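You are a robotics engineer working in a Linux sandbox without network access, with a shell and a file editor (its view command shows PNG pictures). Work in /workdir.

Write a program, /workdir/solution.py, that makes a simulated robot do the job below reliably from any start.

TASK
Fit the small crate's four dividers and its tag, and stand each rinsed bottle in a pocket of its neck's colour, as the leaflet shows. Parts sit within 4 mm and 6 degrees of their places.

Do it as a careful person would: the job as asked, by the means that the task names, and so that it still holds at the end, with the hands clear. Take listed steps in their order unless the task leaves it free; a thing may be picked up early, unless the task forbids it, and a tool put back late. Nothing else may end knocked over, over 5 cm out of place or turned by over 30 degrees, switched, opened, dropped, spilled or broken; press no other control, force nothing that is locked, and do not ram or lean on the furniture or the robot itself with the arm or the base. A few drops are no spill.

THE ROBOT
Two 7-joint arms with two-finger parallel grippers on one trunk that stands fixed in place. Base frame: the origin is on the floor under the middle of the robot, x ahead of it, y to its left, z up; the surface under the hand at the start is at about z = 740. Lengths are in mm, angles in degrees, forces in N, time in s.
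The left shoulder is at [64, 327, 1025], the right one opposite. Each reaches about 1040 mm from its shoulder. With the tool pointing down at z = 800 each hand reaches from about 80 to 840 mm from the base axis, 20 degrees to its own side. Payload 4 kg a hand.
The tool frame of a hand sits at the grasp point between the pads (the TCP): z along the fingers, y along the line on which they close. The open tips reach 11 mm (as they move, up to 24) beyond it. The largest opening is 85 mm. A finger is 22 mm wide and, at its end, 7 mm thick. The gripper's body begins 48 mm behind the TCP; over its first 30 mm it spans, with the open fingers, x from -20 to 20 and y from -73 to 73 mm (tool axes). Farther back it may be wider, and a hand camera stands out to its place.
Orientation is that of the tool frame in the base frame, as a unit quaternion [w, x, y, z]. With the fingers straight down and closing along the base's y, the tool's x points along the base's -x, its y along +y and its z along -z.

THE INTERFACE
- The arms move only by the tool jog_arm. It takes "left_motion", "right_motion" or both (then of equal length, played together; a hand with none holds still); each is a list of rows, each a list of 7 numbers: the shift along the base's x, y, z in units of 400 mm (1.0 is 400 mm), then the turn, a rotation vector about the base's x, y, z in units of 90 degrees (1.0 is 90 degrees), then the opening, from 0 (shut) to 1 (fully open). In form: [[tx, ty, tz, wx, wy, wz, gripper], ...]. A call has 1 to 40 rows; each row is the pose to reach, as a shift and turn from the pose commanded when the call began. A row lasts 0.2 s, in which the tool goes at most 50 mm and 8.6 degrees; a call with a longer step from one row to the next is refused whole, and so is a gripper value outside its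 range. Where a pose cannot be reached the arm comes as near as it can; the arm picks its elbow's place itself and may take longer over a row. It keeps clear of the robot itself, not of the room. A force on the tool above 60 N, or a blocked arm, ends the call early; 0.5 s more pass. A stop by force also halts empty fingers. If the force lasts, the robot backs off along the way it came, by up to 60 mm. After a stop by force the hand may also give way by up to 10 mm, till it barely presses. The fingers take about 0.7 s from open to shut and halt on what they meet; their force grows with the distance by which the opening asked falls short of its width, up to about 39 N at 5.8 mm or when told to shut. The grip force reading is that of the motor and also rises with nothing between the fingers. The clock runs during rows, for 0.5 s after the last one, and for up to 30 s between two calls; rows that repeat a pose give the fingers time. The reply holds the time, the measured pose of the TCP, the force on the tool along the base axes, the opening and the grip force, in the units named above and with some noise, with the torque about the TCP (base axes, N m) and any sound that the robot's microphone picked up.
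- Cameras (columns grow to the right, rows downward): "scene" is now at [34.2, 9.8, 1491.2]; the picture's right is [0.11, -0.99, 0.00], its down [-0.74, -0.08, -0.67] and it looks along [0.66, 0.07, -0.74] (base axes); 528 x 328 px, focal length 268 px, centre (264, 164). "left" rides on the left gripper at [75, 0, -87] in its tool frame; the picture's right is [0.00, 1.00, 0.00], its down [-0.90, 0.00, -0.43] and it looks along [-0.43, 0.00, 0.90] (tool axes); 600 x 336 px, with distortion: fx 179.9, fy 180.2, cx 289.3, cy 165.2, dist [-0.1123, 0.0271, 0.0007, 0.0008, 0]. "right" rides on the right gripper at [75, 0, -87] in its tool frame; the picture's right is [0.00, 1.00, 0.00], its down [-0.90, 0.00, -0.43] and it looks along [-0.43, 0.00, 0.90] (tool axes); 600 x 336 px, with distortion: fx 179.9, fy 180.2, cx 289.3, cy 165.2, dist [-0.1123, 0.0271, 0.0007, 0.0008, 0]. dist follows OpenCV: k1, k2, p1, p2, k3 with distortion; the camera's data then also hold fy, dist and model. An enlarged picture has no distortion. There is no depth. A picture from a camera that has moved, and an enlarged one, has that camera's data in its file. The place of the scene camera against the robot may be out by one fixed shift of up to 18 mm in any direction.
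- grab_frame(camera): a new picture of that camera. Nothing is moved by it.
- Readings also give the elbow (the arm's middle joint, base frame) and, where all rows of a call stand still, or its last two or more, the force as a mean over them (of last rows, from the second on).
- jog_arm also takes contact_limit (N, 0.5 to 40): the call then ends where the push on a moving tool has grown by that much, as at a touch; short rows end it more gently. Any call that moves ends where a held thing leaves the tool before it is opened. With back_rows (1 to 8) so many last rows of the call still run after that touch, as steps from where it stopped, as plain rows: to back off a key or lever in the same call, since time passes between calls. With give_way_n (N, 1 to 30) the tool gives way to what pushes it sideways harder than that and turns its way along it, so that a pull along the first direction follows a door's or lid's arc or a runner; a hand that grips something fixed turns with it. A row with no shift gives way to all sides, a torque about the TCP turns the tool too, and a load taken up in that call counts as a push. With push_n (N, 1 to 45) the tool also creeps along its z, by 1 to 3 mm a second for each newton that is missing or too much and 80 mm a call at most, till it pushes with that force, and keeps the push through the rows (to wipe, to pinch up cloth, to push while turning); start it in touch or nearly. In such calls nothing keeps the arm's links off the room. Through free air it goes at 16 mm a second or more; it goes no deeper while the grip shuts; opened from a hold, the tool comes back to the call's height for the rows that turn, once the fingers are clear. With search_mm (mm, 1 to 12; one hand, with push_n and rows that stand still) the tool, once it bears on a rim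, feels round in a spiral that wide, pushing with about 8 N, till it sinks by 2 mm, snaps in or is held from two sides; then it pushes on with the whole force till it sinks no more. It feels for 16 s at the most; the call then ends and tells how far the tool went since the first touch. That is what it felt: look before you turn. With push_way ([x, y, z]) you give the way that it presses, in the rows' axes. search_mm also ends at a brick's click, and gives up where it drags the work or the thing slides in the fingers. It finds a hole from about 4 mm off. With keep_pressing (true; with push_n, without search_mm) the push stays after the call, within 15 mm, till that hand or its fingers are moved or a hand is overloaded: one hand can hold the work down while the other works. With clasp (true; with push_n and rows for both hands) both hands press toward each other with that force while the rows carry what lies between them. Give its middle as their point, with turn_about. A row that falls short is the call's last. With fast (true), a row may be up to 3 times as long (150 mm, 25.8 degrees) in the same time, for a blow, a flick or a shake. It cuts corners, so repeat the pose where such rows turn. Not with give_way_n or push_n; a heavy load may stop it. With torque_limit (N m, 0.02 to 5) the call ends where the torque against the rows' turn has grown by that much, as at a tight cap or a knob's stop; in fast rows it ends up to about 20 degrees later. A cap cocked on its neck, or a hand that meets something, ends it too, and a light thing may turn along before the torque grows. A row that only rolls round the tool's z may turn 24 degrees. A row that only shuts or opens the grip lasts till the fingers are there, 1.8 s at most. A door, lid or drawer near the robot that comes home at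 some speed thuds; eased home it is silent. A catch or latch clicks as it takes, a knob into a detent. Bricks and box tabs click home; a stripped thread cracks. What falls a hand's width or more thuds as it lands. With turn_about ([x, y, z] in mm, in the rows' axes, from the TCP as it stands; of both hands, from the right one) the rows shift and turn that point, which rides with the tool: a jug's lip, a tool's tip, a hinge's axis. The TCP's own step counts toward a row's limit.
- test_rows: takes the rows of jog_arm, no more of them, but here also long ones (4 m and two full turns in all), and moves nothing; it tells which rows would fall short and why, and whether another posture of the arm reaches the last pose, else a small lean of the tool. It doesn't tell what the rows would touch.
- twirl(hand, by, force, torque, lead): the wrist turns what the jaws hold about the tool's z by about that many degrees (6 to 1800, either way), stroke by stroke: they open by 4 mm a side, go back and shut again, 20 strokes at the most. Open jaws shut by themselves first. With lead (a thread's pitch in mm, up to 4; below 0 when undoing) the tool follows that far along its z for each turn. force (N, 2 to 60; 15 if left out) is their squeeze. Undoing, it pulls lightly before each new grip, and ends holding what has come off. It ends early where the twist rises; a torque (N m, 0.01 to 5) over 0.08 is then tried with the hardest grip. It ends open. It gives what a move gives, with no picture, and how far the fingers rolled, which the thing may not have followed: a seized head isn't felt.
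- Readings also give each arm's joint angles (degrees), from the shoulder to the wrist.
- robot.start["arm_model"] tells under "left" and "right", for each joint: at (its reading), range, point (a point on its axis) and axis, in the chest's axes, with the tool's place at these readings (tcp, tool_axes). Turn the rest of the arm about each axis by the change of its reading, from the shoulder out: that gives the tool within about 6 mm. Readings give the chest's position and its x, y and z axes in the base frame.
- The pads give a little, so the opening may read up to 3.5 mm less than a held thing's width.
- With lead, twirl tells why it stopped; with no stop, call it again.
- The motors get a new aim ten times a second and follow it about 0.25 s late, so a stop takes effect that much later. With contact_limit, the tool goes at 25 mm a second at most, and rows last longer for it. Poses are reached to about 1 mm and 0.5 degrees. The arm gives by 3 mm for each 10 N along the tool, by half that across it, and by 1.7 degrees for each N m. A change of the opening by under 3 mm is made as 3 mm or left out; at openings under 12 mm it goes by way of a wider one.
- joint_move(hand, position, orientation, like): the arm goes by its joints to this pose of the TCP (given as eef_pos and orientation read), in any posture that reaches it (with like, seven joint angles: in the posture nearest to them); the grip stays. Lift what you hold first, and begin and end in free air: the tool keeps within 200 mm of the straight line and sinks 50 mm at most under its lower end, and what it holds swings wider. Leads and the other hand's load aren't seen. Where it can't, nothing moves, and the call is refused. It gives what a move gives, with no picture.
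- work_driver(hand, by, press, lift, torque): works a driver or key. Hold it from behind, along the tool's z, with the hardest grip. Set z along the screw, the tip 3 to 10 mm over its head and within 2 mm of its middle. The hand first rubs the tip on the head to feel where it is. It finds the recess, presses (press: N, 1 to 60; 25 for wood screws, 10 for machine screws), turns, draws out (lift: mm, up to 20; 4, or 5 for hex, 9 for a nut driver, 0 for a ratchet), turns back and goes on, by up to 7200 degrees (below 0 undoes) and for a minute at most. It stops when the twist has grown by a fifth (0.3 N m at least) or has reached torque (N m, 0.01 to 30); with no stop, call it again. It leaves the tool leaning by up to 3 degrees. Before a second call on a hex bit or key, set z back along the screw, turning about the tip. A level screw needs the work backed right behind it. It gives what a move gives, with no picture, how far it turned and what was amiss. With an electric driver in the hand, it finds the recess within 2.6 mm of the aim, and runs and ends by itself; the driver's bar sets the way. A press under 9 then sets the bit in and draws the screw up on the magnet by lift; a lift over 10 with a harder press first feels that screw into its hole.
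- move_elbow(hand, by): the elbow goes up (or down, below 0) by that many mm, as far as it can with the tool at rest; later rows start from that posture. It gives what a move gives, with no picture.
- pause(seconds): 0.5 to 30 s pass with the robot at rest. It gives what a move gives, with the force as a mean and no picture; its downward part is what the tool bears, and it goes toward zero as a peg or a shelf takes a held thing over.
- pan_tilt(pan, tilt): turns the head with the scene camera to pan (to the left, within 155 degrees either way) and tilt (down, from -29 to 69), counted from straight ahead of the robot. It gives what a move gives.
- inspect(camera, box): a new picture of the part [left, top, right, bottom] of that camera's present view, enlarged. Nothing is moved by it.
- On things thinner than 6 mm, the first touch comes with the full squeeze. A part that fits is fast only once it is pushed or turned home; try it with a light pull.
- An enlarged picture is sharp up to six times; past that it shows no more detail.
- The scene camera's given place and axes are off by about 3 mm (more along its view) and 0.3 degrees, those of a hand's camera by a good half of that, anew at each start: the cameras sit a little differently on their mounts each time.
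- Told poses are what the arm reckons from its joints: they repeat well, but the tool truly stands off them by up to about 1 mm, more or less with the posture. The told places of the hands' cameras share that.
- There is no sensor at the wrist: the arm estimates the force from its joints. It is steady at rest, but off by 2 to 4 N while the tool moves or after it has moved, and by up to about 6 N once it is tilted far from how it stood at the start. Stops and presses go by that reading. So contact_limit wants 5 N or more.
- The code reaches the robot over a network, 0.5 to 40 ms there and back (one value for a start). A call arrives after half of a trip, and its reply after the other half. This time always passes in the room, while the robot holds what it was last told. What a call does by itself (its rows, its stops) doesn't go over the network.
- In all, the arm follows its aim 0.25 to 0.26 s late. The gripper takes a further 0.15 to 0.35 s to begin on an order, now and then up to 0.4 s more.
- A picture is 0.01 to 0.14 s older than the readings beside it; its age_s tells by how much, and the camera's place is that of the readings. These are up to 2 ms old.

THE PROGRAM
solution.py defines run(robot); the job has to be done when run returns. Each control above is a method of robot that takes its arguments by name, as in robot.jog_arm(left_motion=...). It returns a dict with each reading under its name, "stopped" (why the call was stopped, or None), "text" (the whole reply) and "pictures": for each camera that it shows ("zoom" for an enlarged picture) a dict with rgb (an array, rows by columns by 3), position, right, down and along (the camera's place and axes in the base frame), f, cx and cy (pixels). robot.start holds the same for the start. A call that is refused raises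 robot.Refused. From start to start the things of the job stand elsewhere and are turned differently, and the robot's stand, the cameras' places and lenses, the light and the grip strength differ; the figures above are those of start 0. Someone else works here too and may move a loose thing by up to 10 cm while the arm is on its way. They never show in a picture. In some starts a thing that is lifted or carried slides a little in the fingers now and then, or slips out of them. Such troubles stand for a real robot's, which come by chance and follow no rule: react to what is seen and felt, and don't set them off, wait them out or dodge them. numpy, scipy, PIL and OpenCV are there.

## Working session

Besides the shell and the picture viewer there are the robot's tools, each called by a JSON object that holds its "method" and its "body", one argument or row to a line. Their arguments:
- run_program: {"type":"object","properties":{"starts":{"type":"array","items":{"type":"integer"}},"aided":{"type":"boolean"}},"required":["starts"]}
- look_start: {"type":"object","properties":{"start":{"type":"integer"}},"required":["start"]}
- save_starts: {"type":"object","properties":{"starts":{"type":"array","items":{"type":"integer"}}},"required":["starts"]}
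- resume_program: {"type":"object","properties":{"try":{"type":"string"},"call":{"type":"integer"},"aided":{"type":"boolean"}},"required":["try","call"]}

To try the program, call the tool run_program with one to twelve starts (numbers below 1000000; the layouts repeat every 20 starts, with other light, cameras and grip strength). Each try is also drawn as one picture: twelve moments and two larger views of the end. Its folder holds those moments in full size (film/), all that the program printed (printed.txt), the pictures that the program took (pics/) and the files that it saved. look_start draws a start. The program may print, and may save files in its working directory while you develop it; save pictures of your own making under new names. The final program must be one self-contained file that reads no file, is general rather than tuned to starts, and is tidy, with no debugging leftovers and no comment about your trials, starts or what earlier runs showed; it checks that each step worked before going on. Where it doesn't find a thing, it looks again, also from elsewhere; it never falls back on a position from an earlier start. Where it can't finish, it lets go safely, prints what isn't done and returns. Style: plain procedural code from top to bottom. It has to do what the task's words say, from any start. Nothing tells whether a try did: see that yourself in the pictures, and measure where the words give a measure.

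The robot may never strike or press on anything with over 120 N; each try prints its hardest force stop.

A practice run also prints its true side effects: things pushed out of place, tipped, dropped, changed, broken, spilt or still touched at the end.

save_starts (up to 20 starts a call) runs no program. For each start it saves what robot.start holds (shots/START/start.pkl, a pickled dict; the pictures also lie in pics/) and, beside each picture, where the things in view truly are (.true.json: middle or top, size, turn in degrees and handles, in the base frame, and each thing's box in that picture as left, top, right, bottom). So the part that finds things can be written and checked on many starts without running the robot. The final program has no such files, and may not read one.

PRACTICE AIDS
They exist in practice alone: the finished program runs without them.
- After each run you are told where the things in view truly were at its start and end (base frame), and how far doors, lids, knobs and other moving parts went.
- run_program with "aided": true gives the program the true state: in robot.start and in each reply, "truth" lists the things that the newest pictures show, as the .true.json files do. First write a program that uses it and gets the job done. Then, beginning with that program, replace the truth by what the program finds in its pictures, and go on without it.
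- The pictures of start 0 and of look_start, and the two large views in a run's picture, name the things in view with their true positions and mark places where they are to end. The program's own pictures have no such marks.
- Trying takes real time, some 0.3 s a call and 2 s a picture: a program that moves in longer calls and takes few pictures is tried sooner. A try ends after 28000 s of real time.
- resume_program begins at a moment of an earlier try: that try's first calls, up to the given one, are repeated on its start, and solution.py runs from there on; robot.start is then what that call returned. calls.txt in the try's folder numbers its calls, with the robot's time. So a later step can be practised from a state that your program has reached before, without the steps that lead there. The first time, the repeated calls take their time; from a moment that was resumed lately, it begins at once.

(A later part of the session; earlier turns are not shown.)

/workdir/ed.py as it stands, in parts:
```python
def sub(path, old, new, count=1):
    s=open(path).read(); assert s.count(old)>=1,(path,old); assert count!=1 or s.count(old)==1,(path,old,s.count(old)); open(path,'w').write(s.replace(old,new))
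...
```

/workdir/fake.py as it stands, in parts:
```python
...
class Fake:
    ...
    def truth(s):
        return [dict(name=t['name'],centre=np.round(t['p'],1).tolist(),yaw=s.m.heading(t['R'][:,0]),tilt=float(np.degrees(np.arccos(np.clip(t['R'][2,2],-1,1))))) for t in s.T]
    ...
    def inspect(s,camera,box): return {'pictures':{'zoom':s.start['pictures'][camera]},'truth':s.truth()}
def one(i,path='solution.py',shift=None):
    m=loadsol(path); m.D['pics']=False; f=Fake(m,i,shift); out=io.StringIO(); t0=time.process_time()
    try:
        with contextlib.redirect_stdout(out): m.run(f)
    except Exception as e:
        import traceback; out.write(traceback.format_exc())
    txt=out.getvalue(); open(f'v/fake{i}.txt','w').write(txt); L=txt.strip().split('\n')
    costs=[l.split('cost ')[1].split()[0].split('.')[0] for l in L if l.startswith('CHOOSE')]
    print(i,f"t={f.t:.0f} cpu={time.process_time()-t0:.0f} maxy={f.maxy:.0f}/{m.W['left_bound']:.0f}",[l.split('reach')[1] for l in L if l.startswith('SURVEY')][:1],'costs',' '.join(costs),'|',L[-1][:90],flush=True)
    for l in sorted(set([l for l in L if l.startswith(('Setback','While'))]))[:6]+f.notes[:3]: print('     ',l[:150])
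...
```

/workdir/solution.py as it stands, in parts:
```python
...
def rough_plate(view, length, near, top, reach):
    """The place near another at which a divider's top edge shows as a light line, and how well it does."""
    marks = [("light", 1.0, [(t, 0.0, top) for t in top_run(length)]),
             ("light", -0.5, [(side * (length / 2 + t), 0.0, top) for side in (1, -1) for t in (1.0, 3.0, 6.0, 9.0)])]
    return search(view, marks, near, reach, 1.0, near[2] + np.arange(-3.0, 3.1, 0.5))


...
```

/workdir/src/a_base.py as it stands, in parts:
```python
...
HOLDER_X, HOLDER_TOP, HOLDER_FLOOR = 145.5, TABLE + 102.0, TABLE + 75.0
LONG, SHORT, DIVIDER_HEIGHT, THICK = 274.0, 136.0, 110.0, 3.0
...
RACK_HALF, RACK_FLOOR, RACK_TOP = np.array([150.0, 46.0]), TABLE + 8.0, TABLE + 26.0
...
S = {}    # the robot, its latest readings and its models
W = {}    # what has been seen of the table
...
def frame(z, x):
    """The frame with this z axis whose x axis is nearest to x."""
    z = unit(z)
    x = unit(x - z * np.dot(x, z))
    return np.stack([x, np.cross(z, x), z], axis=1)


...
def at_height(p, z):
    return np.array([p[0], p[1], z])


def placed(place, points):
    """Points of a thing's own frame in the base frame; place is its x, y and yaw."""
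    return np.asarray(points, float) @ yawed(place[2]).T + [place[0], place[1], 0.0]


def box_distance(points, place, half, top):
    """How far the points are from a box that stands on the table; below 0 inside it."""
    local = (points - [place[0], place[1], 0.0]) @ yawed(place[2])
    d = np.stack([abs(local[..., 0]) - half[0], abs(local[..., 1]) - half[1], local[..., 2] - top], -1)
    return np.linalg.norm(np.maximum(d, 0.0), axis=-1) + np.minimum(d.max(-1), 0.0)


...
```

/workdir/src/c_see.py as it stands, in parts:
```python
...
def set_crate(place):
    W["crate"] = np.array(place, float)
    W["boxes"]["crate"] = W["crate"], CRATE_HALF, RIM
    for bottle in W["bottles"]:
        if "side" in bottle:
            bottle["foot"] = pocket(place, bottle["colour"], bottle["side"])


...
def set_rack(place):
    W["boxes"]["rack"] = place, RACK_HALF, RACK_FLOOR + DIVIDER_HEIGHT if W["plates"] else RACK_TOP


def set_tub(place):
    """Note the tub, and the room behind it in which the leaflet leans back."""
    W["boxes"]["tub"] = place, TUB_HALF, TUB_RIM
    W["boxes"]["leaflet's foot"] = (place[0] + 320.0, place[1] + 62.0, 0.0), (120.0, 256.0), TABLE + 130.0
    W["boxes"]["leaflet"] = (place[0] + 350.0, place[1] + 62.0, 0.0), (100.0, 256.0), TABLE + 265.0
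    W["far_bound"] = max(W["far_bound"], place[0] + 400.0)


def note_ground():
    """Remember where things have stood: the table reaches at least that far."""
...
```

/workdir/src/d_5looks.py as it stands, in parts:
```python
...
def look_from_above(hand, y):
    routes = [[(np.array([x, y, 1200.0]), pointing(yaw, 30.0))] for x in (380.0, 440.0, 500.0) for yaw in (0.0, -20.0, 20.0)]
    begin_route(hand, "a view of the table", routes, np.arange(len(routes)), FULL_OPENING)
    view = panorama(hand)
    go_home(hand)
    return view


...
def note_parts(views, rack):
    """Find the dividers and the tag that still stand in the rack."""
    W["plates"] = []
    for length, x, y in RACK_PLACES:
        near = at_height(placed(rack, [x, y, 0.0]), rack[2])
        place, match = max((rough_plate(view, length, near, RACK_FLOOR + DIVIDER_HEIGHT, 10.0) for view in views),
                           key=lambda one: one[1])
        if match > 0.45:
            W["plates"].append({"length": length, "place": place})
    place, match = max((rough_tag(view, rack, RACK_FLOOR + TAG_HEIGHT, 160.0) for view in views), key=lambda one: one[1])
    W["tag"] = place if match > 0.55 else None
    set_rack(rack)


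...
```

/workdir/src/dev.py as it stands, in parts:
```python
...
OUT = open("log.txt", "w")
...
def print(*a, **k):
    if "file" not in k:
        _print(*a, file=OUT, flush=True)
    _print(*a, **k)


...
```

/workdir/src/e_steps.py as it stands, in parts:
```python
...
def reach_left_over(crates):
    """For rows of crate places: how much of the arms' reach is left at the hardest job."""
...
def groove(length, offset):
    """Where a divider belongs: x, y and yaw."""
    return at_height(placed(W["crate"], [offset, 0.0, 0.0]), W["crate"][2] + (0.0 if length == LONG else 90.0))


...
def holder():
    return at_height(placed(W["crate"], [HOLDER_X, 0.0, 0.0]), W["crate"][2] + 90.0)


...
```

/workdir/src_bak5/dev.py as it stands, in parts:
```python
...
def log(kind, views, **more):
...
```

```bash
cd /workdir && export OMP_NUM_THREADS=1 && python3 - <<'E'
from ed import *
sub(A,'def box_distance(','''def place_in(place, x, y, turn=0.0):
    """A place that is given in a thing's own frame."""
    return np.array([*placed(place, [x, y, 0.0])[:2], place[2] + turn])


def box_distance(''')
sub(E,'at_height(placed(W["crate"], [offset, 0.0, 0.0]), W["crate"][2] + (0.0 if length == LONG else 90.0))','place_in(W["crate"], offset, 0.0, 0.0 if length == LONG else 90.0)')
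sub(E,'at_height(placed(W["crate"], [HOLDER_X, 0.0, 0.0]), W["crate"][2] + 90.0)','place_in(W["crate"], HOLDER_X, 0.0, 90.0)')
sub('src/d_5looks.py','''        near = at_height(placed(rack, [x, y, 0.0]), rack[2])
        place, match = max((rough_plate(view, length, near, RACK_FLOOR + DIVIDER_HEIGHT, 10.0) for view in views),
                           key=lambda one: one[1])
''','''        place, match = max((rough_plate(view, length, place_in(rack, x, y), RACK_FLOOR + DIVIDER_HEIGHT, 10.0)
                            for view in views), key=lambda one: one[1])
''')
E
cat > src/truth.py <<'E'


# ======== truth-based looks, for fake.py only ========
import time
D = {}
np.set_printoptions(precision=1, suppress=True, linewidth=220)
def named(name): return [t for t in S["robot"].truth() if t["name"] == name]
def tplace(t): return np.array([*t["centre"][:2], t["yaw"]], float)
def tcrate(): return place_in(tplace(named("small crate")[0]), -4.5, 0)
def survey(thorough):
    if S.get("try_above"):
        globals()["panorama"] = lambda c: None
        look_from_above("right", -200.0); look_from_above("left", 220.0)
    W["bottles"] = [b for b in W["bottles"] if "side" in b]
    set_crate(tcrate()); set_tub(tplace(named("small tub")[0]))
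    W["plates"] = [{"length": LONG if t["name"][0] == "l" else SHORT, "place": tplace(t)} for t in named("long divider") + named("short divider")
                   if box_distance(np.array(t["centre"], float), *W["boxes"]["crate"]) > 0]
    rk = named("divider rack")
    set_rack(tplace(rk[0]) if rk else W["boxes"]["rack"][0] if "rack" in W["boxes"] else place_in(tplace(named("long divider")[0]), 0, -34))
    W["tag"] = tplace(named("crate tag")[0])
    for t in S["robot"].T:
        if t["name"].endswith("bottle"):
            b = {"colour": t["name"].split("-")[0], "foot": t["p"] - 114 * t["R"][:, 2], "axis": t["R"][:, 2]}
            if all(np.linalg.norm(o["foot"] - b["foot"]) > 20 for o in W["bottles"]): W["bottles"].append(b)
    note_ground(); W["stale"] = False
    print("SURVEY", W["crate"], len(W["plates"]), len(W["bottles"]), W["left_bound"], "reach", reach_left_over(W["crate"][None]))
def crate_pictures(c): return None, None
def find_crate(*a): return 1
def true_hand_camera(*a): pass
def true_scene_camera(*a): return 0
def see_crate(hand): set_crate(tcrate())
def see_plate(*a): pass
def see_tag(*a): pass
def divider_shows(*a): return True
def see_bottle(hand, bottle):
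    mid = bottle["foot"] + 114 * bottle["axis"]
    t = min(named(bottle["colour"] + "-necked bottle"), key=lambda t: np.linalg.norm(t["centre"] - mid))
    bottle["foot"] = bottle["foot"] + t["centre"] - mid
_choose = choose
def choose(hand, routes, costs, width, spare=None):
    b = _choose(hand, routes, costs, width, spare)
    print("CHOOSE", hand, len(routes), "->", b[0], "cost", round(float(b[2]), 1), "prior", None if b[0] is None else round(float(costs[b[0]]), 1), b[1])
    return b
_attempt = attempt
def attempt(what, step, *a):
    print("=====", what, "t", S["now"]["time"]); return _attempt(what, step, *a)
E
cat > fk.sh <<'E'
#!/bin/sh
# planning check on the kinematic fake, all layouts (or those given)
cd /workdir; export OMP_NUM_THREADS=1
cat src/a_base.py src/b_plan.py src/c_see.py src/d_*.py src/e_steps.py src/truth.py > v/fakesol.py
if [ $# -gt 0 ]; then python3 fake.py "$@"; else python3 fake.py 0 1 2 3 4 5 6 7 8 9 > v/fa.txt & python3 fake.py 10 11 12 13 14 15 16 17 18 19 > v/fb.txt; wait; cat v/fa.txt v/fb.txt; fi
E
chmod +x fk.sh; sed -i "s#def one(i,path='solution.py'#def one(i,path='v/fakesol.py'#; s#m.D\['pics'\]=False;#m.S['try_above']=True;#" fake.py
./build.sh src/dev.py; time ./fk.sh
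```

```text
0 t=651 cpu=19 maxy=572/582 [' [-82.8]'] costs 1 1 23 11 18 9 16 9 3 33 10 103 12 15 15 40 6 10 12 3 5 23 31 23 | The dividers, the bottles and the tag are in the crate.
1 t=668 cpu=21 maxy=477/492 [' [-110.7]'] costs 1 1 16 5 89 32 23 1 3 5 8 8 5 14 13 11 12 6 6 38 2 9 31 1000 31 | The dividers, the bottles and the tag are in the crate.
2 t=647 cpu=18 maxy=500/516 [' [116.5]'] costs 1 1 12 4 3 2 5 5 5 9 5 43 13 14 7 6 9 38 2 8 1000 23 23 | The dividers, the bottles and the tag are in the crate.
3 t=652 cpu=19 maxy=577/588 [' [-92.]'] costs 1 1 24 11 89 21 9 9 9 38 9 11 19 14 10 19 6 12 25 3 13 36 72 36 | The dividers, the bottles and the tag are in the crate.
4 t=628 cpu=16 maxy=490/506 [' [157.4]'] costs 1 1 11 4 3 1 5 8 2 8 5 7 13 9 42 5 23 10 1 15 69 23 23 | The dividers, the bottles and the tag are in the crate.
5 t=626 cpu=15 maxy=530/546 [' [171.8]'] costs 1 1 10 4 3 1 5 12 6 9 11 3 13 14 4 5 13 45 1 13 28 23 23 | The dividers, the bottles and the tag are in the crate.
6 t=636 cpu=16 maxy=447/463 [' [147.8]'] costs 1 1 10 4 2 1 5 5 12 9 11 45 13 14 8 5 14 7 2 19 1000 23 23 | The dividers, the bottles and the tag are in the crate.
7 t=632 cpu=16 maxy=421/450 [' [135.7]'] costs 1 1 4 4 2 1 8 12 3 11 15 5 15 18 6 12 43 66 8 16 1000 23 23 | The dividers, the bottles and the tag are in the crate.
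8 t=631 cpu=15 maxy=433/450 [' [98.9]'] costs 1 1 11 8 3 3 4 11 6 9 6 40 14 16 12 5 18 15 2 14 1000 23 23 | The dividers, the bottles and the tag are in the crate.
9 t=646 cpu=17 maxy=530/538 [' [26.7]'] costs 1 1 17 11 4 3 6 11 18 9 14 15 13 19 42 6 18 19 3 20 1000 46 46 | The dividers, the bottles and the tag are in the crate.
10 t=619 cpu=17 maxy=430/450 [' [14.7]'] costs 1 1 17 11 3 24 4 4 15 9 114 18 14 10 11 6 11 4 3 7 23 23 23 | The dividers, the bottles and the tag are in the crate.
11 t=638 cpu=17 maxy=467/473 [' [5.7]'] costs 1 1 17 11 13 5 10 14 12 10 10 18 15 11 13 7 19 55 3 44 1000 47 47 | The dividers, the bottles and the tag are in the crate.
12 t=642 cpu=17 maxy=426/450 [' [18.9]'] costs 1 1 16 11 19 8 12 17 13 12 10 18 19 12 26 7 37 27 3 110 1000 31 31 | The dividers, the bottles and the tag are in the crate.
13 t=661 cpu=19 maxy=558/536 [' [-124.]'] costs 1 1 17 7 30 11 6 7 6 14 8 10 17 13 13 13 6 17 38 2 14 27 1000 27 | The dividers, the bottles and the tag are in the crate.
14 t=638 cpu=16 maxy=425/450 [' [50.1]'] costs 1 1 12 11 10 4 11 13 15 9 10 20 14 11 13 6 18 27 3 40 1000 27 27 | The dividers, the bottles and the tag are in the crate.
15 t=642 cpu=15 maxy=535/536 [' [179.3]'] costs 1 1 11 4 3 1 8 13 23 8 11 3 12 8 43 6 28 5 2 15 41 24 24 | The dividers, the bottles and the tag are in the crate.
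16 t=663 cpu=18 maxy=490/501 [' [20.9]'] costs 1 1 17 4 1000 1 1 1 3 2 5 8 8 8 5 33 13 14 18 5 10 14 1 11 33 1000 33 | The dividers, the bottles and the tag are in the crate.
      Setback with the long divider: the left hand has no clear way to the long divider
17 t=635 cpu=17 maxy=467/473 [' [121.5]'] costs 1 1 10 4 2 2 5 5 7 9 11 14 13 8 44 6 19 29 1 15 1000 23 23 | The dividers, the bottles and the tag are in the crate.
18 t=642 cpu=19 maxy=507/517 [' [-57.]'] costs 1 1 20 11 32 0 1 6 4 34 8 4 3 13 11 21 6 4 12 2 9 33 40 33 | The dividers, the bottles and the tag are in the crate.
19 t=628 cpu=17 maxy=541/557 [' [100.7]'] costs 1 1 11 4 3 2 4 4 6 9 6 9 14 10 42 6 15 15 3 17 1000 23 23 | The dividers, the bottles and the tag are in the crate.
real	2m56.047s
user	5m33.199s
sys	0m13.309s
```

{"method": "run_program", "body": {
  "starts": [122,125],
  "aided": true
}}

```text
start 122: the program ran to its end; ended at 800 s after 545 calls; force stops 0; side effects: none; picture: runs/013_start122/film.png
truly, at the start (base frame, mm): small crate middle [595.0, 151.0, 800.0], turned -92.0 degrees; long divider middle [430.0, 95.0, 803.0], turned -101.0 degrees; short divider middle [412.0, 180.0, 803.0], turned -101.0 degrees; short divider middle [381.0, 23.0, 803.0], turned -101.0 degrees; short divider middle [378.0, 186.0, 803.0], turned -101.0 degrees; crate tag middle [347.0, 29.0, 785.0], turned -101.0 degrees; green-necked bottle middle [564.0, -252.0, 772.0], turned 87.0 degrees; green-necked bottle middle [424.0, 366.0, 854.0], turned 123.0 degrees; orange-necked bottle middle [558.0, -403.0, 772.0], turned -93.0 degrees; orange-necked bottle middle [590.0, 477.0, 854.0], turned -168.0 degrees; pink-necked bottle middle [576.0, -176.0, 772.0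], turned 87.0 degrees; pink-necked bottle middle [553.0, 354.0, 854.0], turned -106.0 degrees; purple-necked bottle middle [569.0, -328.0, 772.0], turned 87.0 degrees; purple-necked bottle middle [459.0, 470.0, 854.0], turned -68.0 degrees; divider rack middle [396.0, 101.0, 753.0], turned -101.0 degrees; small tub middle [567.0, -290.0, 775.0], turned -93.0 degrees
truly, at the end (base frame, mm): small crate middle [595.0, 151.0, 800.0], turned -92.0 degrees; long divider middle [595.0, 155.0, 801.0], turned -92.0 degrees; short divider middle [595.0, 156.0, 801.0], turned -2.0 degrees; short divider middle [598.0, 224.0, 801.0], turned -2.0 degrees; short divider middle [594.0, 86.0, 801.0], turned 178.0 degrees; crate tag middle [592.0, 9.0, 852.0], turned 178.0 degrees; green-necked bottle middle [563.0, 260.0, 860.0], turned -8.0 degrees; green-necked bottle middle [632.0, 259.0, 860.0], turned 109.0 degrees; orange-necked bottle middle [561.0, 191.0, 860.0], turned 96.0 degrees; orange-necked bottle middle [632.0, 190.0, 860.0], turned 33.0 degrees; pink-necked bottle middle [561.0, 121.0, 860.0], turned 162.0 degrees; pink-necked bottle middle [631.0, 120.0, 860.0], turned -153.0 degrees; purple-necked bottle middle [559.0, 53.0, 860.0], turned 126.0 degrees; purple-necked bottle middle [628.0, 52.0, 860.0], turned 146.0 degrees
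truly, parts that move: marble slides from 0 (shut) to 53 (open) mm: -0 at the start, -0 to -0 on the way, -0 at the end
Setback with orange bottle 2: something is in the way of the lying orange bottle
The dividers, the bottles and the tag are in the crate.

start 125: the program ran to its end; ended at 1153 s after 1153 calls; force stops 0; side effects: none; picture: runs/013_start125/film.png
truly, at the start (base frame, mm): small crate middle [520.0, 119.0, 800.0], turned -100.0 degrees; long divider middle [378.0, 125.0, 803.0], turned -90.0 degrees; short divider middle [344.0, 205.0, 803.0], turned -90.0 degrees; short divider middle [344.0, 45.0, 803.0], turned -90.0 degrees; short divider middle [310.0, 205.0, 803.0], turned -90.0 degrees; crate tag middle [310.0, 45.0, 785.0], turned -90.0 degrees; green-necked bottle middle [454.0, -220.0, 772.0], turned 94.0 degrees; green-necked bottle middle [678.0, 265.0, 854.0], turned -84.0 degrees; orange-necked bottle middle [465.0, -372.0, 772.0], turned -86.0 degrees; orange-necked bottle middle [352.0, 365.0, 854.0], turned -14.0 degrees; pink-necked bottle middle [456.0, -144.0, 772.0], turned 94.0 degrees; pink-necked bottle middle [450.0, 383.0, 854.0], turned 6.0 degrees; purple-necked bottle middle [468.0, -295.0, 772.0], turned 94.0 degrees; purple-necked bottle middle [556.0, 507.0, 854.0], turned 142.0 degrees; divider rack middle [344.0, 125.0, 753.0], turned -90.0 degrees; small tub middle [461.0, -258.0, 775.0], turned -86.0 degrees
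truly, at the end (base frame, mm): small crate middle [520.0, 119.0, 800.0], turned -100.0 degrees; long divider middle [362.0, 121.0, 803.0], turned -92.0 degrees; short divider middle [330.0, 204.0, 803.0], turned -92.0 degrees; short divider middle [533.0, 191.0, 801.0], turned 170.0 degrees; short divider middle [304.0, 204.0, 803.0], turned -92.0 degrees; crate tag middle [494.0, -20.0, 852.0], turned -10.0 degrees; green-necked bottle middle [504.0, 232.0, 860.0], turned -13.0 degrees; green-necked bottle middle [572.0, 220.0, 860.0], turned -86.0 degrees; orange-necked bottle middle [495.0, 164.0, 860.0], turned 167.0 degrees; orange-necked bottle middle [561.0, 151.0, 860.0], turned -90.0 degrees; pink-necked bottle middle [481.0, 95.0, 860.0], turned 152.0 degrees; pink-necked bottle middle [548.0, 83.0, 860.0], turned -78.0 degrees; purple-necked bottle middle [469.0, 29.0, 860.0], turned 119.0 degrees; purple-necked bottle middle [537.0, 15.0, 860.0], turned -11.0 degrees
truly, parts that move: marble slides from 0 (shut) to 53 (open) mm: -0 at the start, -0 to -0 on the way, -0 at the end
Setback with the long divider: stopped in row 6 (left hand): the held thing left the tool; the commanded pose is now the measured one
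Setback with the long divider: the long divider is not in the rack
Setback with the long divider: the long divider is not in the rack
Setback with the long divider: the long divider is not in the rack
Setback with the long divider: the long divider is not in the rack
Setback with short divider 1: something is in the way of a short divider
Setback with short divider 1: something is in the way of a short divider
Setback with short divider 2: something is in the way of a short divider
Setback with short divider 2: something is in the way of a short divider
Setback with short divider 2: something is in the way of a short divider
Setback with short divider 2: something is in the way of a short divider
Setback with short divider 2: the divider is not where it was
Setback with short divider 3: something is in the way of a short divider
Setback with short divider 3: something is in the way of a short divider
Setback with short divider 3: something is in the way of a short divider
Setback with short divider 3: something is in the way of a short divider
Setback with short divider 3: something is in the way of a short divider
Not done: the long divider, short divider 2, short divider 3
```

```bash
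cd /workdir && grep -n -B3 -A3 OVER v/fake13.txt | cut -c1-170 | head -30
```

```text
1:OVER 558 23 [124. -33.  83.  84.  33.  99. 144.]
2:OVER 554 23 [121. -31.  81.  84.  32.  99. 141.]
3:OVER 549 23 [118. -29.  79.  83.  31.  98. 137.]
4:OVER 543 23 [115. -27.  77.  83.  31.  98. 134.]
5:OVER 535 23 [112. -25.  75.  83.  30.  98. 131.]
6:OVER 527 23 [110. -23.  74.  83.  29.  98. 127.]
7:OVER 518 23 [107. -21.  72.  82.  28.  98. 124.]
8:OVER 507 23 [104. -19.  70.  82.  28.  97. 121.]
9:OVER 496 23 [101. -17.  68.  82.  27.  97. 118.]
10:OVER 484 23 [ 98. -15.  66.  81.  26.  97. 114.]
11:OVER 472 23 [ 96. -14.  64.  81.  25.  97. 111.]
12:OVER 459 23 [ 93. -12.  62.  81.  25.  97. 108.]
13:OVER 459 23 [ 93. -12.  62.  81.  25.  97. 108.]
14:OVER 458 23 [ 84. -11.  57.  80.  22.  96.  98.]
15:OVER 455 23 [ 76. -11.  51.  79.  20.  95.  88.]
16-===== the right camera t 17.2
17-CHOOSE right 9 -> 0 cost 1.9 prior 0.0 [  4.7 -15.1 -21.7  97.1   8.1  70.2 -28. ]
18-CHOOSE left 9 -> 0 cost 1.7 prior 0.0 [  4.1 -16.5 -18.2  98.2   6.5  69.8 -23.6]
```

```bash
cd /workdir
grep -v "^  #" runs/013_start122/log.txt | cut -c1-330 | head -120
```

```text
===== the right camera t 17.5 cpu 0
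SURVEY crate [595.6 153.5 -91.4] [2.  0.5 0.6] plates 4 tag [349.5  27.  -99. ] scene [0.  3.7 4.4] bottles 8 puS[ 0.  -1.5  0. ] orS[ 0.5 -0.8  0. ] piS[ 0.  -1.5  0. ] grS[ 0.6 -1.8  0. ] grL[ 2.3 -2.5 -1.1] orL[ 2.1 -3.8 -0.7] piL[ 3.3 -2.9 -1.1] puL[ 4.1 -3.3 -1.4]
CHOOSE right 108 -> 27 cost 11.8 prior 7.0 [ 27.8  49.7 -47.6  40.7  38.4  85.4  65.2]
CALIB right [-0.85 -1.37  0.73 -0.12 -0.03 -0.02] crate [-0.5  0.4  0.3] scene [-2.5  3.6  4.5] 1.00 0.93 1.00
===== the left camera t 43.5 cpu 3
CHOOSE left 108 -> 0 cost 4.3 prior 0.0 [ 37.1  39.7  43.6  57.2 -26.2  91.6 -63.7]
CALIB left [-1.64 -0.75 -0.09 -0.21  0.06 -0.04] crate [-0.1  0.2  0.2] scene [-2.   3.8  4.3] 1.00 0.83 1.00
===== the long divider t 64.0 cpu 4
CHOOSE left 20 -> 0 cost 3.6 prior 0.0 [  5.8  23.4 -40.2  83.6  15.2  78.5  53.8]
PLATE [ 0.3 -0.2 -0.2] 0.49 [0.1 0.2 0.1]
HELD long divider [595.0, 156.0, 933.0] -92.0 0 [-0.4  0.4 47. ] call 65
NEW leaflet [838.0, -190.0, 873.0] -90.0 0  call 65
CRATE left the long divider [0.1 0.  0.2] 0.80 0.80 
INSIDE long divider [596.0, 155.0, 801.0] -92.0 0  call 77
CRATE left None [ 0.2 -0.1  0.2] 0.84 0.84 
DIVIDER 0.86 [ 0.3 -0.   0.2]
===== short divider 1 t 103.0 cpu 5
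CHOOSE left 120 -> 40 cost 2.1 prior 0.0 [  3.5  24.4 -52.6  86.4  19.5  78.9  43.6]
PLATE [ 0.5 -0.3 -0.2] 0.53 [0.1 0.2 0.1]
HELD short divider [597.0, 224.0, 932.0] -2.0 0 [-0.3  0.2 48. ] call 94
CRATE left a short divider [-0.   0.4  0.2] 0.72 0.72 
INSIDE short divider [598.0, 224.0, 801.0] -2.0 0  call 105
CRATE left None [-0.2  0.2  0.2] 0.76 0.76 
DIVIDER 0.95 [-0.  -0.1 -0.1]
===== short divider 2 t 141.0 cpu 6
CHOOSE left 80 -> 0 cost 5.4 prior 0.0 [-28.9  19.7 -61.6  94.5  17.7  76.5  65.5]
PLATE [ 0.2 -0.5 -0.3] 0.58 [0.1 0.2 0.1]
HELD short divider [595.0, 155.0, 933.0] -2.0 0 [-0.3  0.7 47. ] call 122
CRATE left a short divider [-0.1  0.1  0.2] 0.86 0.86 
INSIDE short divider [594.0, 156.0, 801.0] -2.0 0  call 133
CRATE left None [0.  0.4 0.2] 0.86 0.86 
DIVIDER 0.95 [0.  0.4 0. ]
===== short divider 3 t 181.4 cpu 7
CHOOSE left 40 -> 20 cost 5.4 prior 0.0 [  55.7    8.7   28.2   98.7   -4.3   73.7 -105.6]
PLATE [ 1.3  0.2 -0.2] 0.54 [0.1 0.2 0.1]
HELD short divider [595.0, 86.0, 933.0] 178.0 0 [ 1.6  0.5 47. ] call 150
CRATE left a short divider [0.5 0.3 0.2] 0.86 0.86 
INSIDE short divider [594.0, 86.0, 801.0] 178.0 0  call 161
CRATE left None [0.6 0.9 0.4] 0.88 0.88 
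DIVIDER 0.95 [-0.  -0.  -0.1]
===== green bottle 1 t 221.3 cpu 7
CHOOSE left 196 -> 0 cost 5.7 prior 0.0 [-5.9  8.8 -0.4 97.6  0.1 73.5  0.1]
BOTTLE left green [424.1 366.2 740.1] [0.1 0.2 0.1] 0.81 0.12 0.81 0.15 
HELD green-necked bottle [634.0, 257.0, 994.0] 110.0 1 [  0.7   0.3 101. ] call 178
CRATE left the green bottle [0.5 0.7 0.4] 0.57 0.57 
INSIDE green-necked bottle [635.0, 257.0, 860.0] 110.0 0  call 186
CRATE left None [-0.2  1.   0.5] 0.73 0.73 
BOTTLE left green [635.4 257.4 746.2] [0.4 0.4 0.2] 1.00 1.00 1.00 MISS 2.2
CRATE left None [-0.   0.9  0.5] 0.74 0.74 
BOTTLE left green [635.  259.4 746.3] [ 1.  -0.6  0.3] 0.96 0.96 0.96 MISS 2.2
CRATE left None [-0.2  0.8  0.5] 0.77 0.77 
BOTTLE left green [632.3 258.6 746.4] [ 0.3 -0.4  0.4] 1.00 1.00 1.00 1.00 MISS 1.0
===== green bottle 2 t 291.5 cpu 9
CHOOSE right 72 -> 2 cost 10.3 prior 0.0 [-24.3  45.3 -74.5  69.3  43.4  94.  137.2]
NEW small tub [567.0, -290.0, 775.0] -93.0 0  call 228
BOTTLE right green [ 677.8 -256.7  770.2] [-0.1  0.8 -1.8] 0.44 0.21 0.38 0.35 
CHOOSE left 84 -> 0 cost 5.8 prior 0.0 [ 59.1  24.5  18.6  59.6  -7.6  97.  -63.1]
HELD green-necked bottle [379.0, -38.0, 963.0] 20.0 0 [13.  -0.3  2.2] call 238
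BOTTLE left green [379.8 -37.4 850.5] [0.8 0.6 1.5] 1.00 1.00 0.12 1.00 
HELD green-necked bottle [564.0, 261.0, 992.0] -8.0 0 [ -0.4  -0.9 103. ] call 249
NEW marble [632.0, 259.0, 896.0] None None  call 249
CRATE left the green bottle [0.3 0.8 0.4] 0.62 0.62 
INSIDE green-necked bottle [563.0, 260.0, 860.0] -8.0 0  call 257
CRATE left None [0.4 1.  0.4] 0.57 0.57 
BOTTLE left green [564.  260.1 746. ] [1.  0.1 0. ] 0.15 0.88 0.23 0.08 MISS 0.8
===== orange bottle 1 t 360.5 cpu 11
CHOOSE left 196 -> 183 cost 43.3 prior 19.8 [  10.2   39.1   -4.2   64.9   40.    91.4 -113.8]
BOTTLE left orange [590.6 478.2 740.1] [0.6 1.2 0.1] 0.81 0.19 0.23 
HELD orange-necked bottle [632.0, 190.0, 994.0] 33.0 0 [-65.8  -1.   76.7] call 280
HELD marble [632.0, 190.0, 1030.0] None None [-42.6  -1.   49.1] call 280
CRATE left the orange bottle [1.  0.8 0.6] 0.40 0.40 
INSIDE orange-necked bottle [632.0, 190.0, 860.0] 33.0 0  call 288
NEW marble [632.0, 190.0, 896.0] None None  call 288
NEW marble [563.0, 260.0, 896.0] None None  call 289
CRATE left None [1.  1.  0.5] 0.52 0.52 
BOTTLE left orange [632.1 189.4 746.1] [ 0.1 -0.6  0.1] 0.77 0.19 0.19 0.19 MISS 1.5
===== orange bottle 2 t 406.6 cpu 12
CHOOSE right 72 -> 2 cost 15.2 prior 0.0 [-36.7  44.5 -75.6  70.9  48.7  97.5 148.3]
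BOTTLE right orange [ 671.1 -408.5  771.3] [-0.8 -0.2 -0.7] 0.44 0.38 0.26 0.44 
Setback with orange bottle 2: something is in the way of the lying orange bottle
SURVEY crate [596.1 154.4 -91.5] [1.  1.  0.5] plates 0 tag [ 348.5   29.  -103. ] scene [-2.   3.8  4.3] bottles 8 puS[-0.3  0.4  0. ] piS[-0.3  0.5  0. ] orL[ 2.1 -1.9 -1.1] piL[ 3.1 -0.5 -1.2] puL[ 5.2 -3.9 -0.9]
CHOOSE right 72 -> 2 cost 16.1 prior 0.0 [-36.5  44.5 -75.6  70.9  48.7  97.5 148.1]
NEW centring cup [514.0, -533.0, 768.0] -90.0 0  call 321
BOTTLE right orange [ 671.  -408.2  771.3] [-0.9 -0.  -0.7] 0.44 0.41 0.41 0.24 
CHOOSE left 84 -> 4 cost 7.9 prior 1.2 [ 59.1  24.5  18.6  59.6  -7.6  97.  -63.1]
HELD orange-necked bottle [379.0, -37.0, 963.0] 157.0 0 [13.   0.1  3.2] call 331
BOTTLE left orange [379.4 -35.9 850.6] [0.4 1.1 1.6] 0.88 0.92 0.08 0.15 
HELD orange-necked bottle [562.0, 189.0, 993.0] 96.0 1 [  0.1   1.  102. ] call 342
CRATE left the orange bottle [0.4 0.9 0.5] 0.70 0.70 
INSIDE orange-necked bottle [561.0, 191.0, 860.0] 96.0 0  call 350
CRATE left None [0.4 0.7 0.5] 0.73 0.73 
BOTTLE left orange [561.3 190.7 746.3] [ 0.3 -0.3  0.3] 0.12 0.19 0.15 0.15 MISS 1.0
===== pink bottle 1 t 515.0 cpu 18
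CHOOSE left 196 -> 5 cost 7.7 prior 5.9 [ 17.5  18.6  28.5  88.4 -11.6  61.5  10.1]
BOTTLE left pink [553.5 354.2 740. ] [0.5 0.2 0. ] 1.00 1.00 1.00 
HELD pink-necked bottle [630.0, 120.0, 994.0] -154.0 0 [-24.3  -0.6  98. ] call 372
CRATE left the pink bottle [0.5 1.2 0.5] 0.55 0.55 
INSIDE pink-necked bottle [631.0, 120.0, 860.0] -153.0 0  call 380
CRATE left None [0.5 0.3 0.5] 0.62 0.61 
BOTTLE left pink [631.1 119.7 746.1] [ 0.1 -0.3  0.1] 0.12 0.23 0.23 0.85 MISS 2.0
===== pink bottle 2 t 550.8 cpu 19
CHOOSE right 72 -> 2 cost 8.9 prior 0.0 [ 11.9  31.4   2.5  63.9  -8.   83.3 -11.1]
BOTTLE right pink [ 462.7 -169.8  770. ] [ 0.6  0.6 -2. ] 0.21 0.12 0.24 0.24 
CHOOSE left 84 -> 4 cost 9.0 prior 1.2 [ 60.   24.5  20.1  59.7  -8.3  97.1 -62.6]
HELD pink-necked bottle [379.0, -38.0, 963.0] -131.0 0 [13.  -0.3  2.2] call 401
BOTTLE left pink [380.4 -37.6 850.3] [1.4 0.4 1.3] 0.96 0.92 0.92 0.96 
HELD pink-necked bottle [559.0, 122.0, 993.0] 162.0 0 [ -1.2   0.4 102. ] call 412
CRATE left the pink bottle [0.4 0.8 0.4] 0.65 0.66 
INSIDE pink-necked bottle [558.0, 123.0, 860.0] 162.0 0  call 420
CRATE left None [0.2 1.1 0.4] 0.61 0.61 
BOTTLE left pink [558.3 122.5 746.2] [ 0.3 -0.5  0.2] 0.27 0.15 0.85 0.23 MISS 2.6
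CRATE left None [0.3 1.  0.3] 0.64 0.64 
BOTTLE left pink [561.9 121.1 746.4] [0.9 0.1 0.4] 0.23 0.73 0.65 0.08 MISS 1.4
===== purple bottle 1 t 634.9 cpu 21
CHOOSE left 196 -> 127 cost 39.0 prior 18.3 [  27.6    7.5    8.4  114.3   43.8   65.1 -110.4]
BOTTLE left purple [459.1 470.9 740.1] [0.1 0.9 0.1] 0.92 0.15 0.92 
HELD purple-necked bottle [627.0, 52.0, 993.0] 146.0 0 [-66.6   0.2  77.3] call 457
HELD marble [627.0, 52.0, 1029.0] None None [-43.5   0.2  49.7] call 457
CRATE left the purple bottle [0.3 1.  0.3] 0.05 0.10 0.57 0.57 SCENE
INSIDE purple-necked bottle [628.0, 52.0, 860.0] 146.0 0  call 467
```

```bash
cd /workdir && awk '/===== the long divider/{f=1} f' runs/013_start125/log.txt | cut -c1-250 | head -42
```

```text
===== the long divider t 67.4 cpu 6
CHOOSE left 20 -> 0 cost 3.3 prior 0.0 [  4.3  13.6 -35.6  94.5   8.2  74.5  48.7]
  #62 t=70.0 jog l p=[419.7, 328.3, 1301.2] F=[-0.3, 1.0, -1.5] M=[-0.12, -0.02, -0.26] o=23.5 q=[0, -8, 0, 72, 0, 90, 0]  
  #63 t=73.2 joi l p=[378.8, 123.6, 1041.8] F=[-0.2, -0.3, 0.0] M=[0.3, -0.13, -0.14] o=23.5 q=[6, 13, -33, 94, 7, 74, 50]  
  #64 t=74.3 jog l p=[378.9, 124.2, 1012.5] F=[0.1, 0.6, -0.3] M=[-0.02, -0.07, -0.2] o=23.5 q=[7, 15, -32, 98, 8, 69, 49]  
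PLATE [ 0.9 -0.3  0.2] 0.50 [0.1 0.2 0.1]
  #69 t=77.0 jog l p=[377.7, 123.9, 899.9] F=[-0.7, 1.3, 1.4] M=[0.12, -0.09, -0.05] o=23.5 q=[9, 24, -31, 111, 16, 50, 41]  
  #70 t=78.2 jog l p=[378.0, 123.8, 886.1] F=[-0.1, 1.2, 0.4] M=[0.06, 0.0, 0.0] o=23.5 q=[10, 25, -30, 112, 17, 47, 40]  
  #71 t=80.1 jog l p=[377.5, 124.1, 849.7] F=[-0.9, -0.2, 0.9] M=[0.21, -0.12, 0.07] o=23.5 q=[12, 29, -28, 115, 20, 41, 38] lim 
  #72 t=81.5 jog l p=[377.5, 124.1, 849.8] F=[-1.2, 1.5, 1.4] M=[-0.05, -0.3, 0.03] o=3.2 q=[12, 29, -28, 115, 20, 41, 37]  
  #73 t=83.0 jog l p=[377.5, 124.0, 975.3] F=[-0.8, 0.9, -0.3] M=[0.09, -0.22, -0.22] o=0.0 q=[6, 17, -34, 104, 10, 62, 46]  stopped in row 6 (left hand): the held thing left the tool; the commanded pose is now the 
Setback with the long divider: stopped in row 6 (left hand): the held thing left the tool; the commanded pose is now the measured one
  #74 t=84.3 jog l p=[377.6, 124.0, 975.1] F=[-0.8, 0.9, 0.0] M=[0.0, 0.01, -0.11] o=24.0 q=[6, 17, -34, 104, 10, 62, 46]  
  #75 t=85.6 jog l p=[377.3, 124.1, 1034.8] F=[-1.2, -0.6, -0.9] M=[0.37, -0.2, -0.09] o=24.0 q=[5, 13, -34, 96, 8, 73, 48]  
  #76 t=88.9 joi l p=[419.3, 328.9, 1301.5] F=[-1.0, -2.0, -0.1] M=[0.53, 0.01, -0.06] o=24.0 q=[-2, -8, -1, 72, -1, 90, 1]  
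NEW long divider [360.0, 123.0, 813.0] -90.0 20  call 79
CHOOSE right 9 -> 0 cost 1.9 prior 0.0 [  8.1 -14.8 -19.7  97.1   9.3  70.4 -29.4]
  #89 t=95.1 joi r p=[379.8, -199.9, 1200.2] F=[0.1, -2.7, 1.2] M=[0.48, 0.04, 0.3] o=85.3 q=[8, -15, -20, 97, 9, 71, -30]  
  #101 t=98.8 joi r p=[419.7, -328.7, 1301.2] F=[-2.1, 1.5, 1.0] M=[-0.09, -0.12, 0.15] o=85.3 q=[3, -8, 3, 72, 0, 90, 0]  
CHOOSE left 9 -> 0 cost 1.8 prior 0.0 [  1.9 -16.7 -19.5  98.2   5.6  69.7 -22.6]
  #102 t=102.6 jog l p=[419.4, 328.9, 1301.4] F=[-2.1, -2.2, 0.2] M=[0.47, -0.32, 0.13] o=85.3 q=[-2, -8, -2, 72, 0, 90, 0]  
  #103 t=104.5 joi l p=[379.9, 220.0, 1199.8] F=[0.4, 1.3, -0.8] M=[-0.07, 0.15, -0.02] o=85.3 q=[2, -17, -19, 98, 5, 70, -22]  
  #115 t=107.9 joi l p=[419.7, 328.7, 1301.2] F=[-2.1, -0.2, -0.9] M=[0.12, -0.2, -0.06] o=85.3 q=[-2, -8, -1, 72, 0, 90, 0]  
SURVEY crate [ 521.2  122.7 -100. ] [ 0.6  0.5 -0. ] plates 3 tag [311.5  44.5 -90. ] scene [4.1 0.3 9.4] bottles 8 piS[ 0.6 -0.4  0. ] puS[ 0.1 -0.4  0. ] orS[ 0.5 -0.1  0. ] grS[-0.1 -1.1  0. ] grL[ 0.6 -1.6 -1.1] orL[ 1.3  0.2 -1.2] puL[ 3.1 -1.7 
Setback with the long divider: the long divider is not in the rack
CHOOSE right 9 -> 0 cost 1.9 prior 0.0 [  8.2 -14.8 -19.6  97.1   9.4  70.4 -29.4]
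  #128 t=116.5 joi r p=[379.7, -199.7, 1200.0] F=[1.5, -0.7, 0.6] M=[0.18, 0.28, 0.4] o=85.3 q=[8, -15, -20, 97, 9, 70, -29]  
  #140 t=120.2 joi r p=[419.5, -329.1, 1301.5] F=[-0.1, 0.7, 1.1] M=[-0.09, 0.16, 0.09] o=85.3 q=[3, -8, 3, 72, 1, 90, -1]  
CHOOSE left 9 -> 0 cost 1.7 prior 0.0 [  2.5 -16.6 -19.1  98.2   5.9  69.7 -22.9]
  #141 t=124.2 joi l p=[379.2, 220.3, 1200.2] F=[-0.2, -0.3, 0.8] M=[0.16, 0.02, 0.02] o=85.3 q=[2, -17, -20, 98, 6, 70, -23]  
  #153 t=127.6 joi l p=[419.8, 329.0, 1301.1] F=[-1.1, -1.1, -1.2] M=[0.33, -0.18, -0.14] o=85.3 q=[-1, -8, 0, 72, 0, 90, 0]  
SURVEY crate [ 521.2  122.7 -100. ] [ 0.6  0.5 -0. ] plates 3 tag [311.5  44.5 -90. ] scene [4.1 0.3 9.4] bottles 8 piS[ 0.5 -0.5  0. ] puS[ 0.1 -0.4  0. ] orS[ 0.5 -1.4  0. ] grS[-0.1 -1.   0. ] grL[ 0.6 -2.  -1.2] orL[ 1.3  0.2 -1.2] puL[ 3.1 -2.1 
Setback with the long divider: the long divider is not in the rack
CHOOSE right 9 -> 0 cost 1.9 prior 0.0 [  8.3 -14.8 -19.5  97.1   9.4  70.4 -29.5]
  #166 t=136.3 joi r p=[379.7, -200.2, 1199.7] F=[-0.2, -1.3, 0.5] M=[0.36, -0.01, 0.33] o=85.3 q=[8, -15, -19, 97, 9, 71, -29]  
  #178 t=140.1 joi r p=[419.4, -329.1, 1301.6] F=[0.1, 0.8, 0.4] M=[-0.08, 0.17, 0.2] o=85.3 q=[4, -8, 3, 72, 1, 90, -1]  
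CHOOSE left 9 -> 0 cost 1.8 prior 0.0 [  3.2 -16.6 -18.7  98.2   6.1  69.7 -23.2]
  #179 t=143.8 joi l p=[379.9, 219.9, 1200.2] F=[-0.2, -0.1, -0.2] M=[0.24, 0.28, -0.03] o=85.3 q=[3, -17, -19, 98, 6, 70, -23]  
  #191 t=147.3 joi l p=[419.5, 328.8, 1301.6] F=[-2.8, -0.7, -3.1] M=[0.26, -0.57, -0.07] o=85.3 q=[0, -8, 0, 72, 0, 90, 0]  
SURVEY crate [ 521.2  122.7 -100. ] [ 0.6  0.5 -0. ] plates 3 tag [311.5  44.  -90. ] scene [4.1 0.3 9.4] bottles 8 piS[ 0.4 -0.4  0. ] orS[ 0.5 -1.4  0. ] puS[ 0.1 -0.5  0. ] grS[-0.2 -1.   0. ] grL[ 0.5 -1.9 -1.2] orL[ 1.3  0.2 -1.2] puL[ 3.1 -1.9 
Setback with the long divider: the long divider is not in the rack
CHOOSE right 9 -> 0 cost 1.9 prior 0.0 [  8.5 -14.8 -19.4  97.1   9.5  70.4 -29.5]
```

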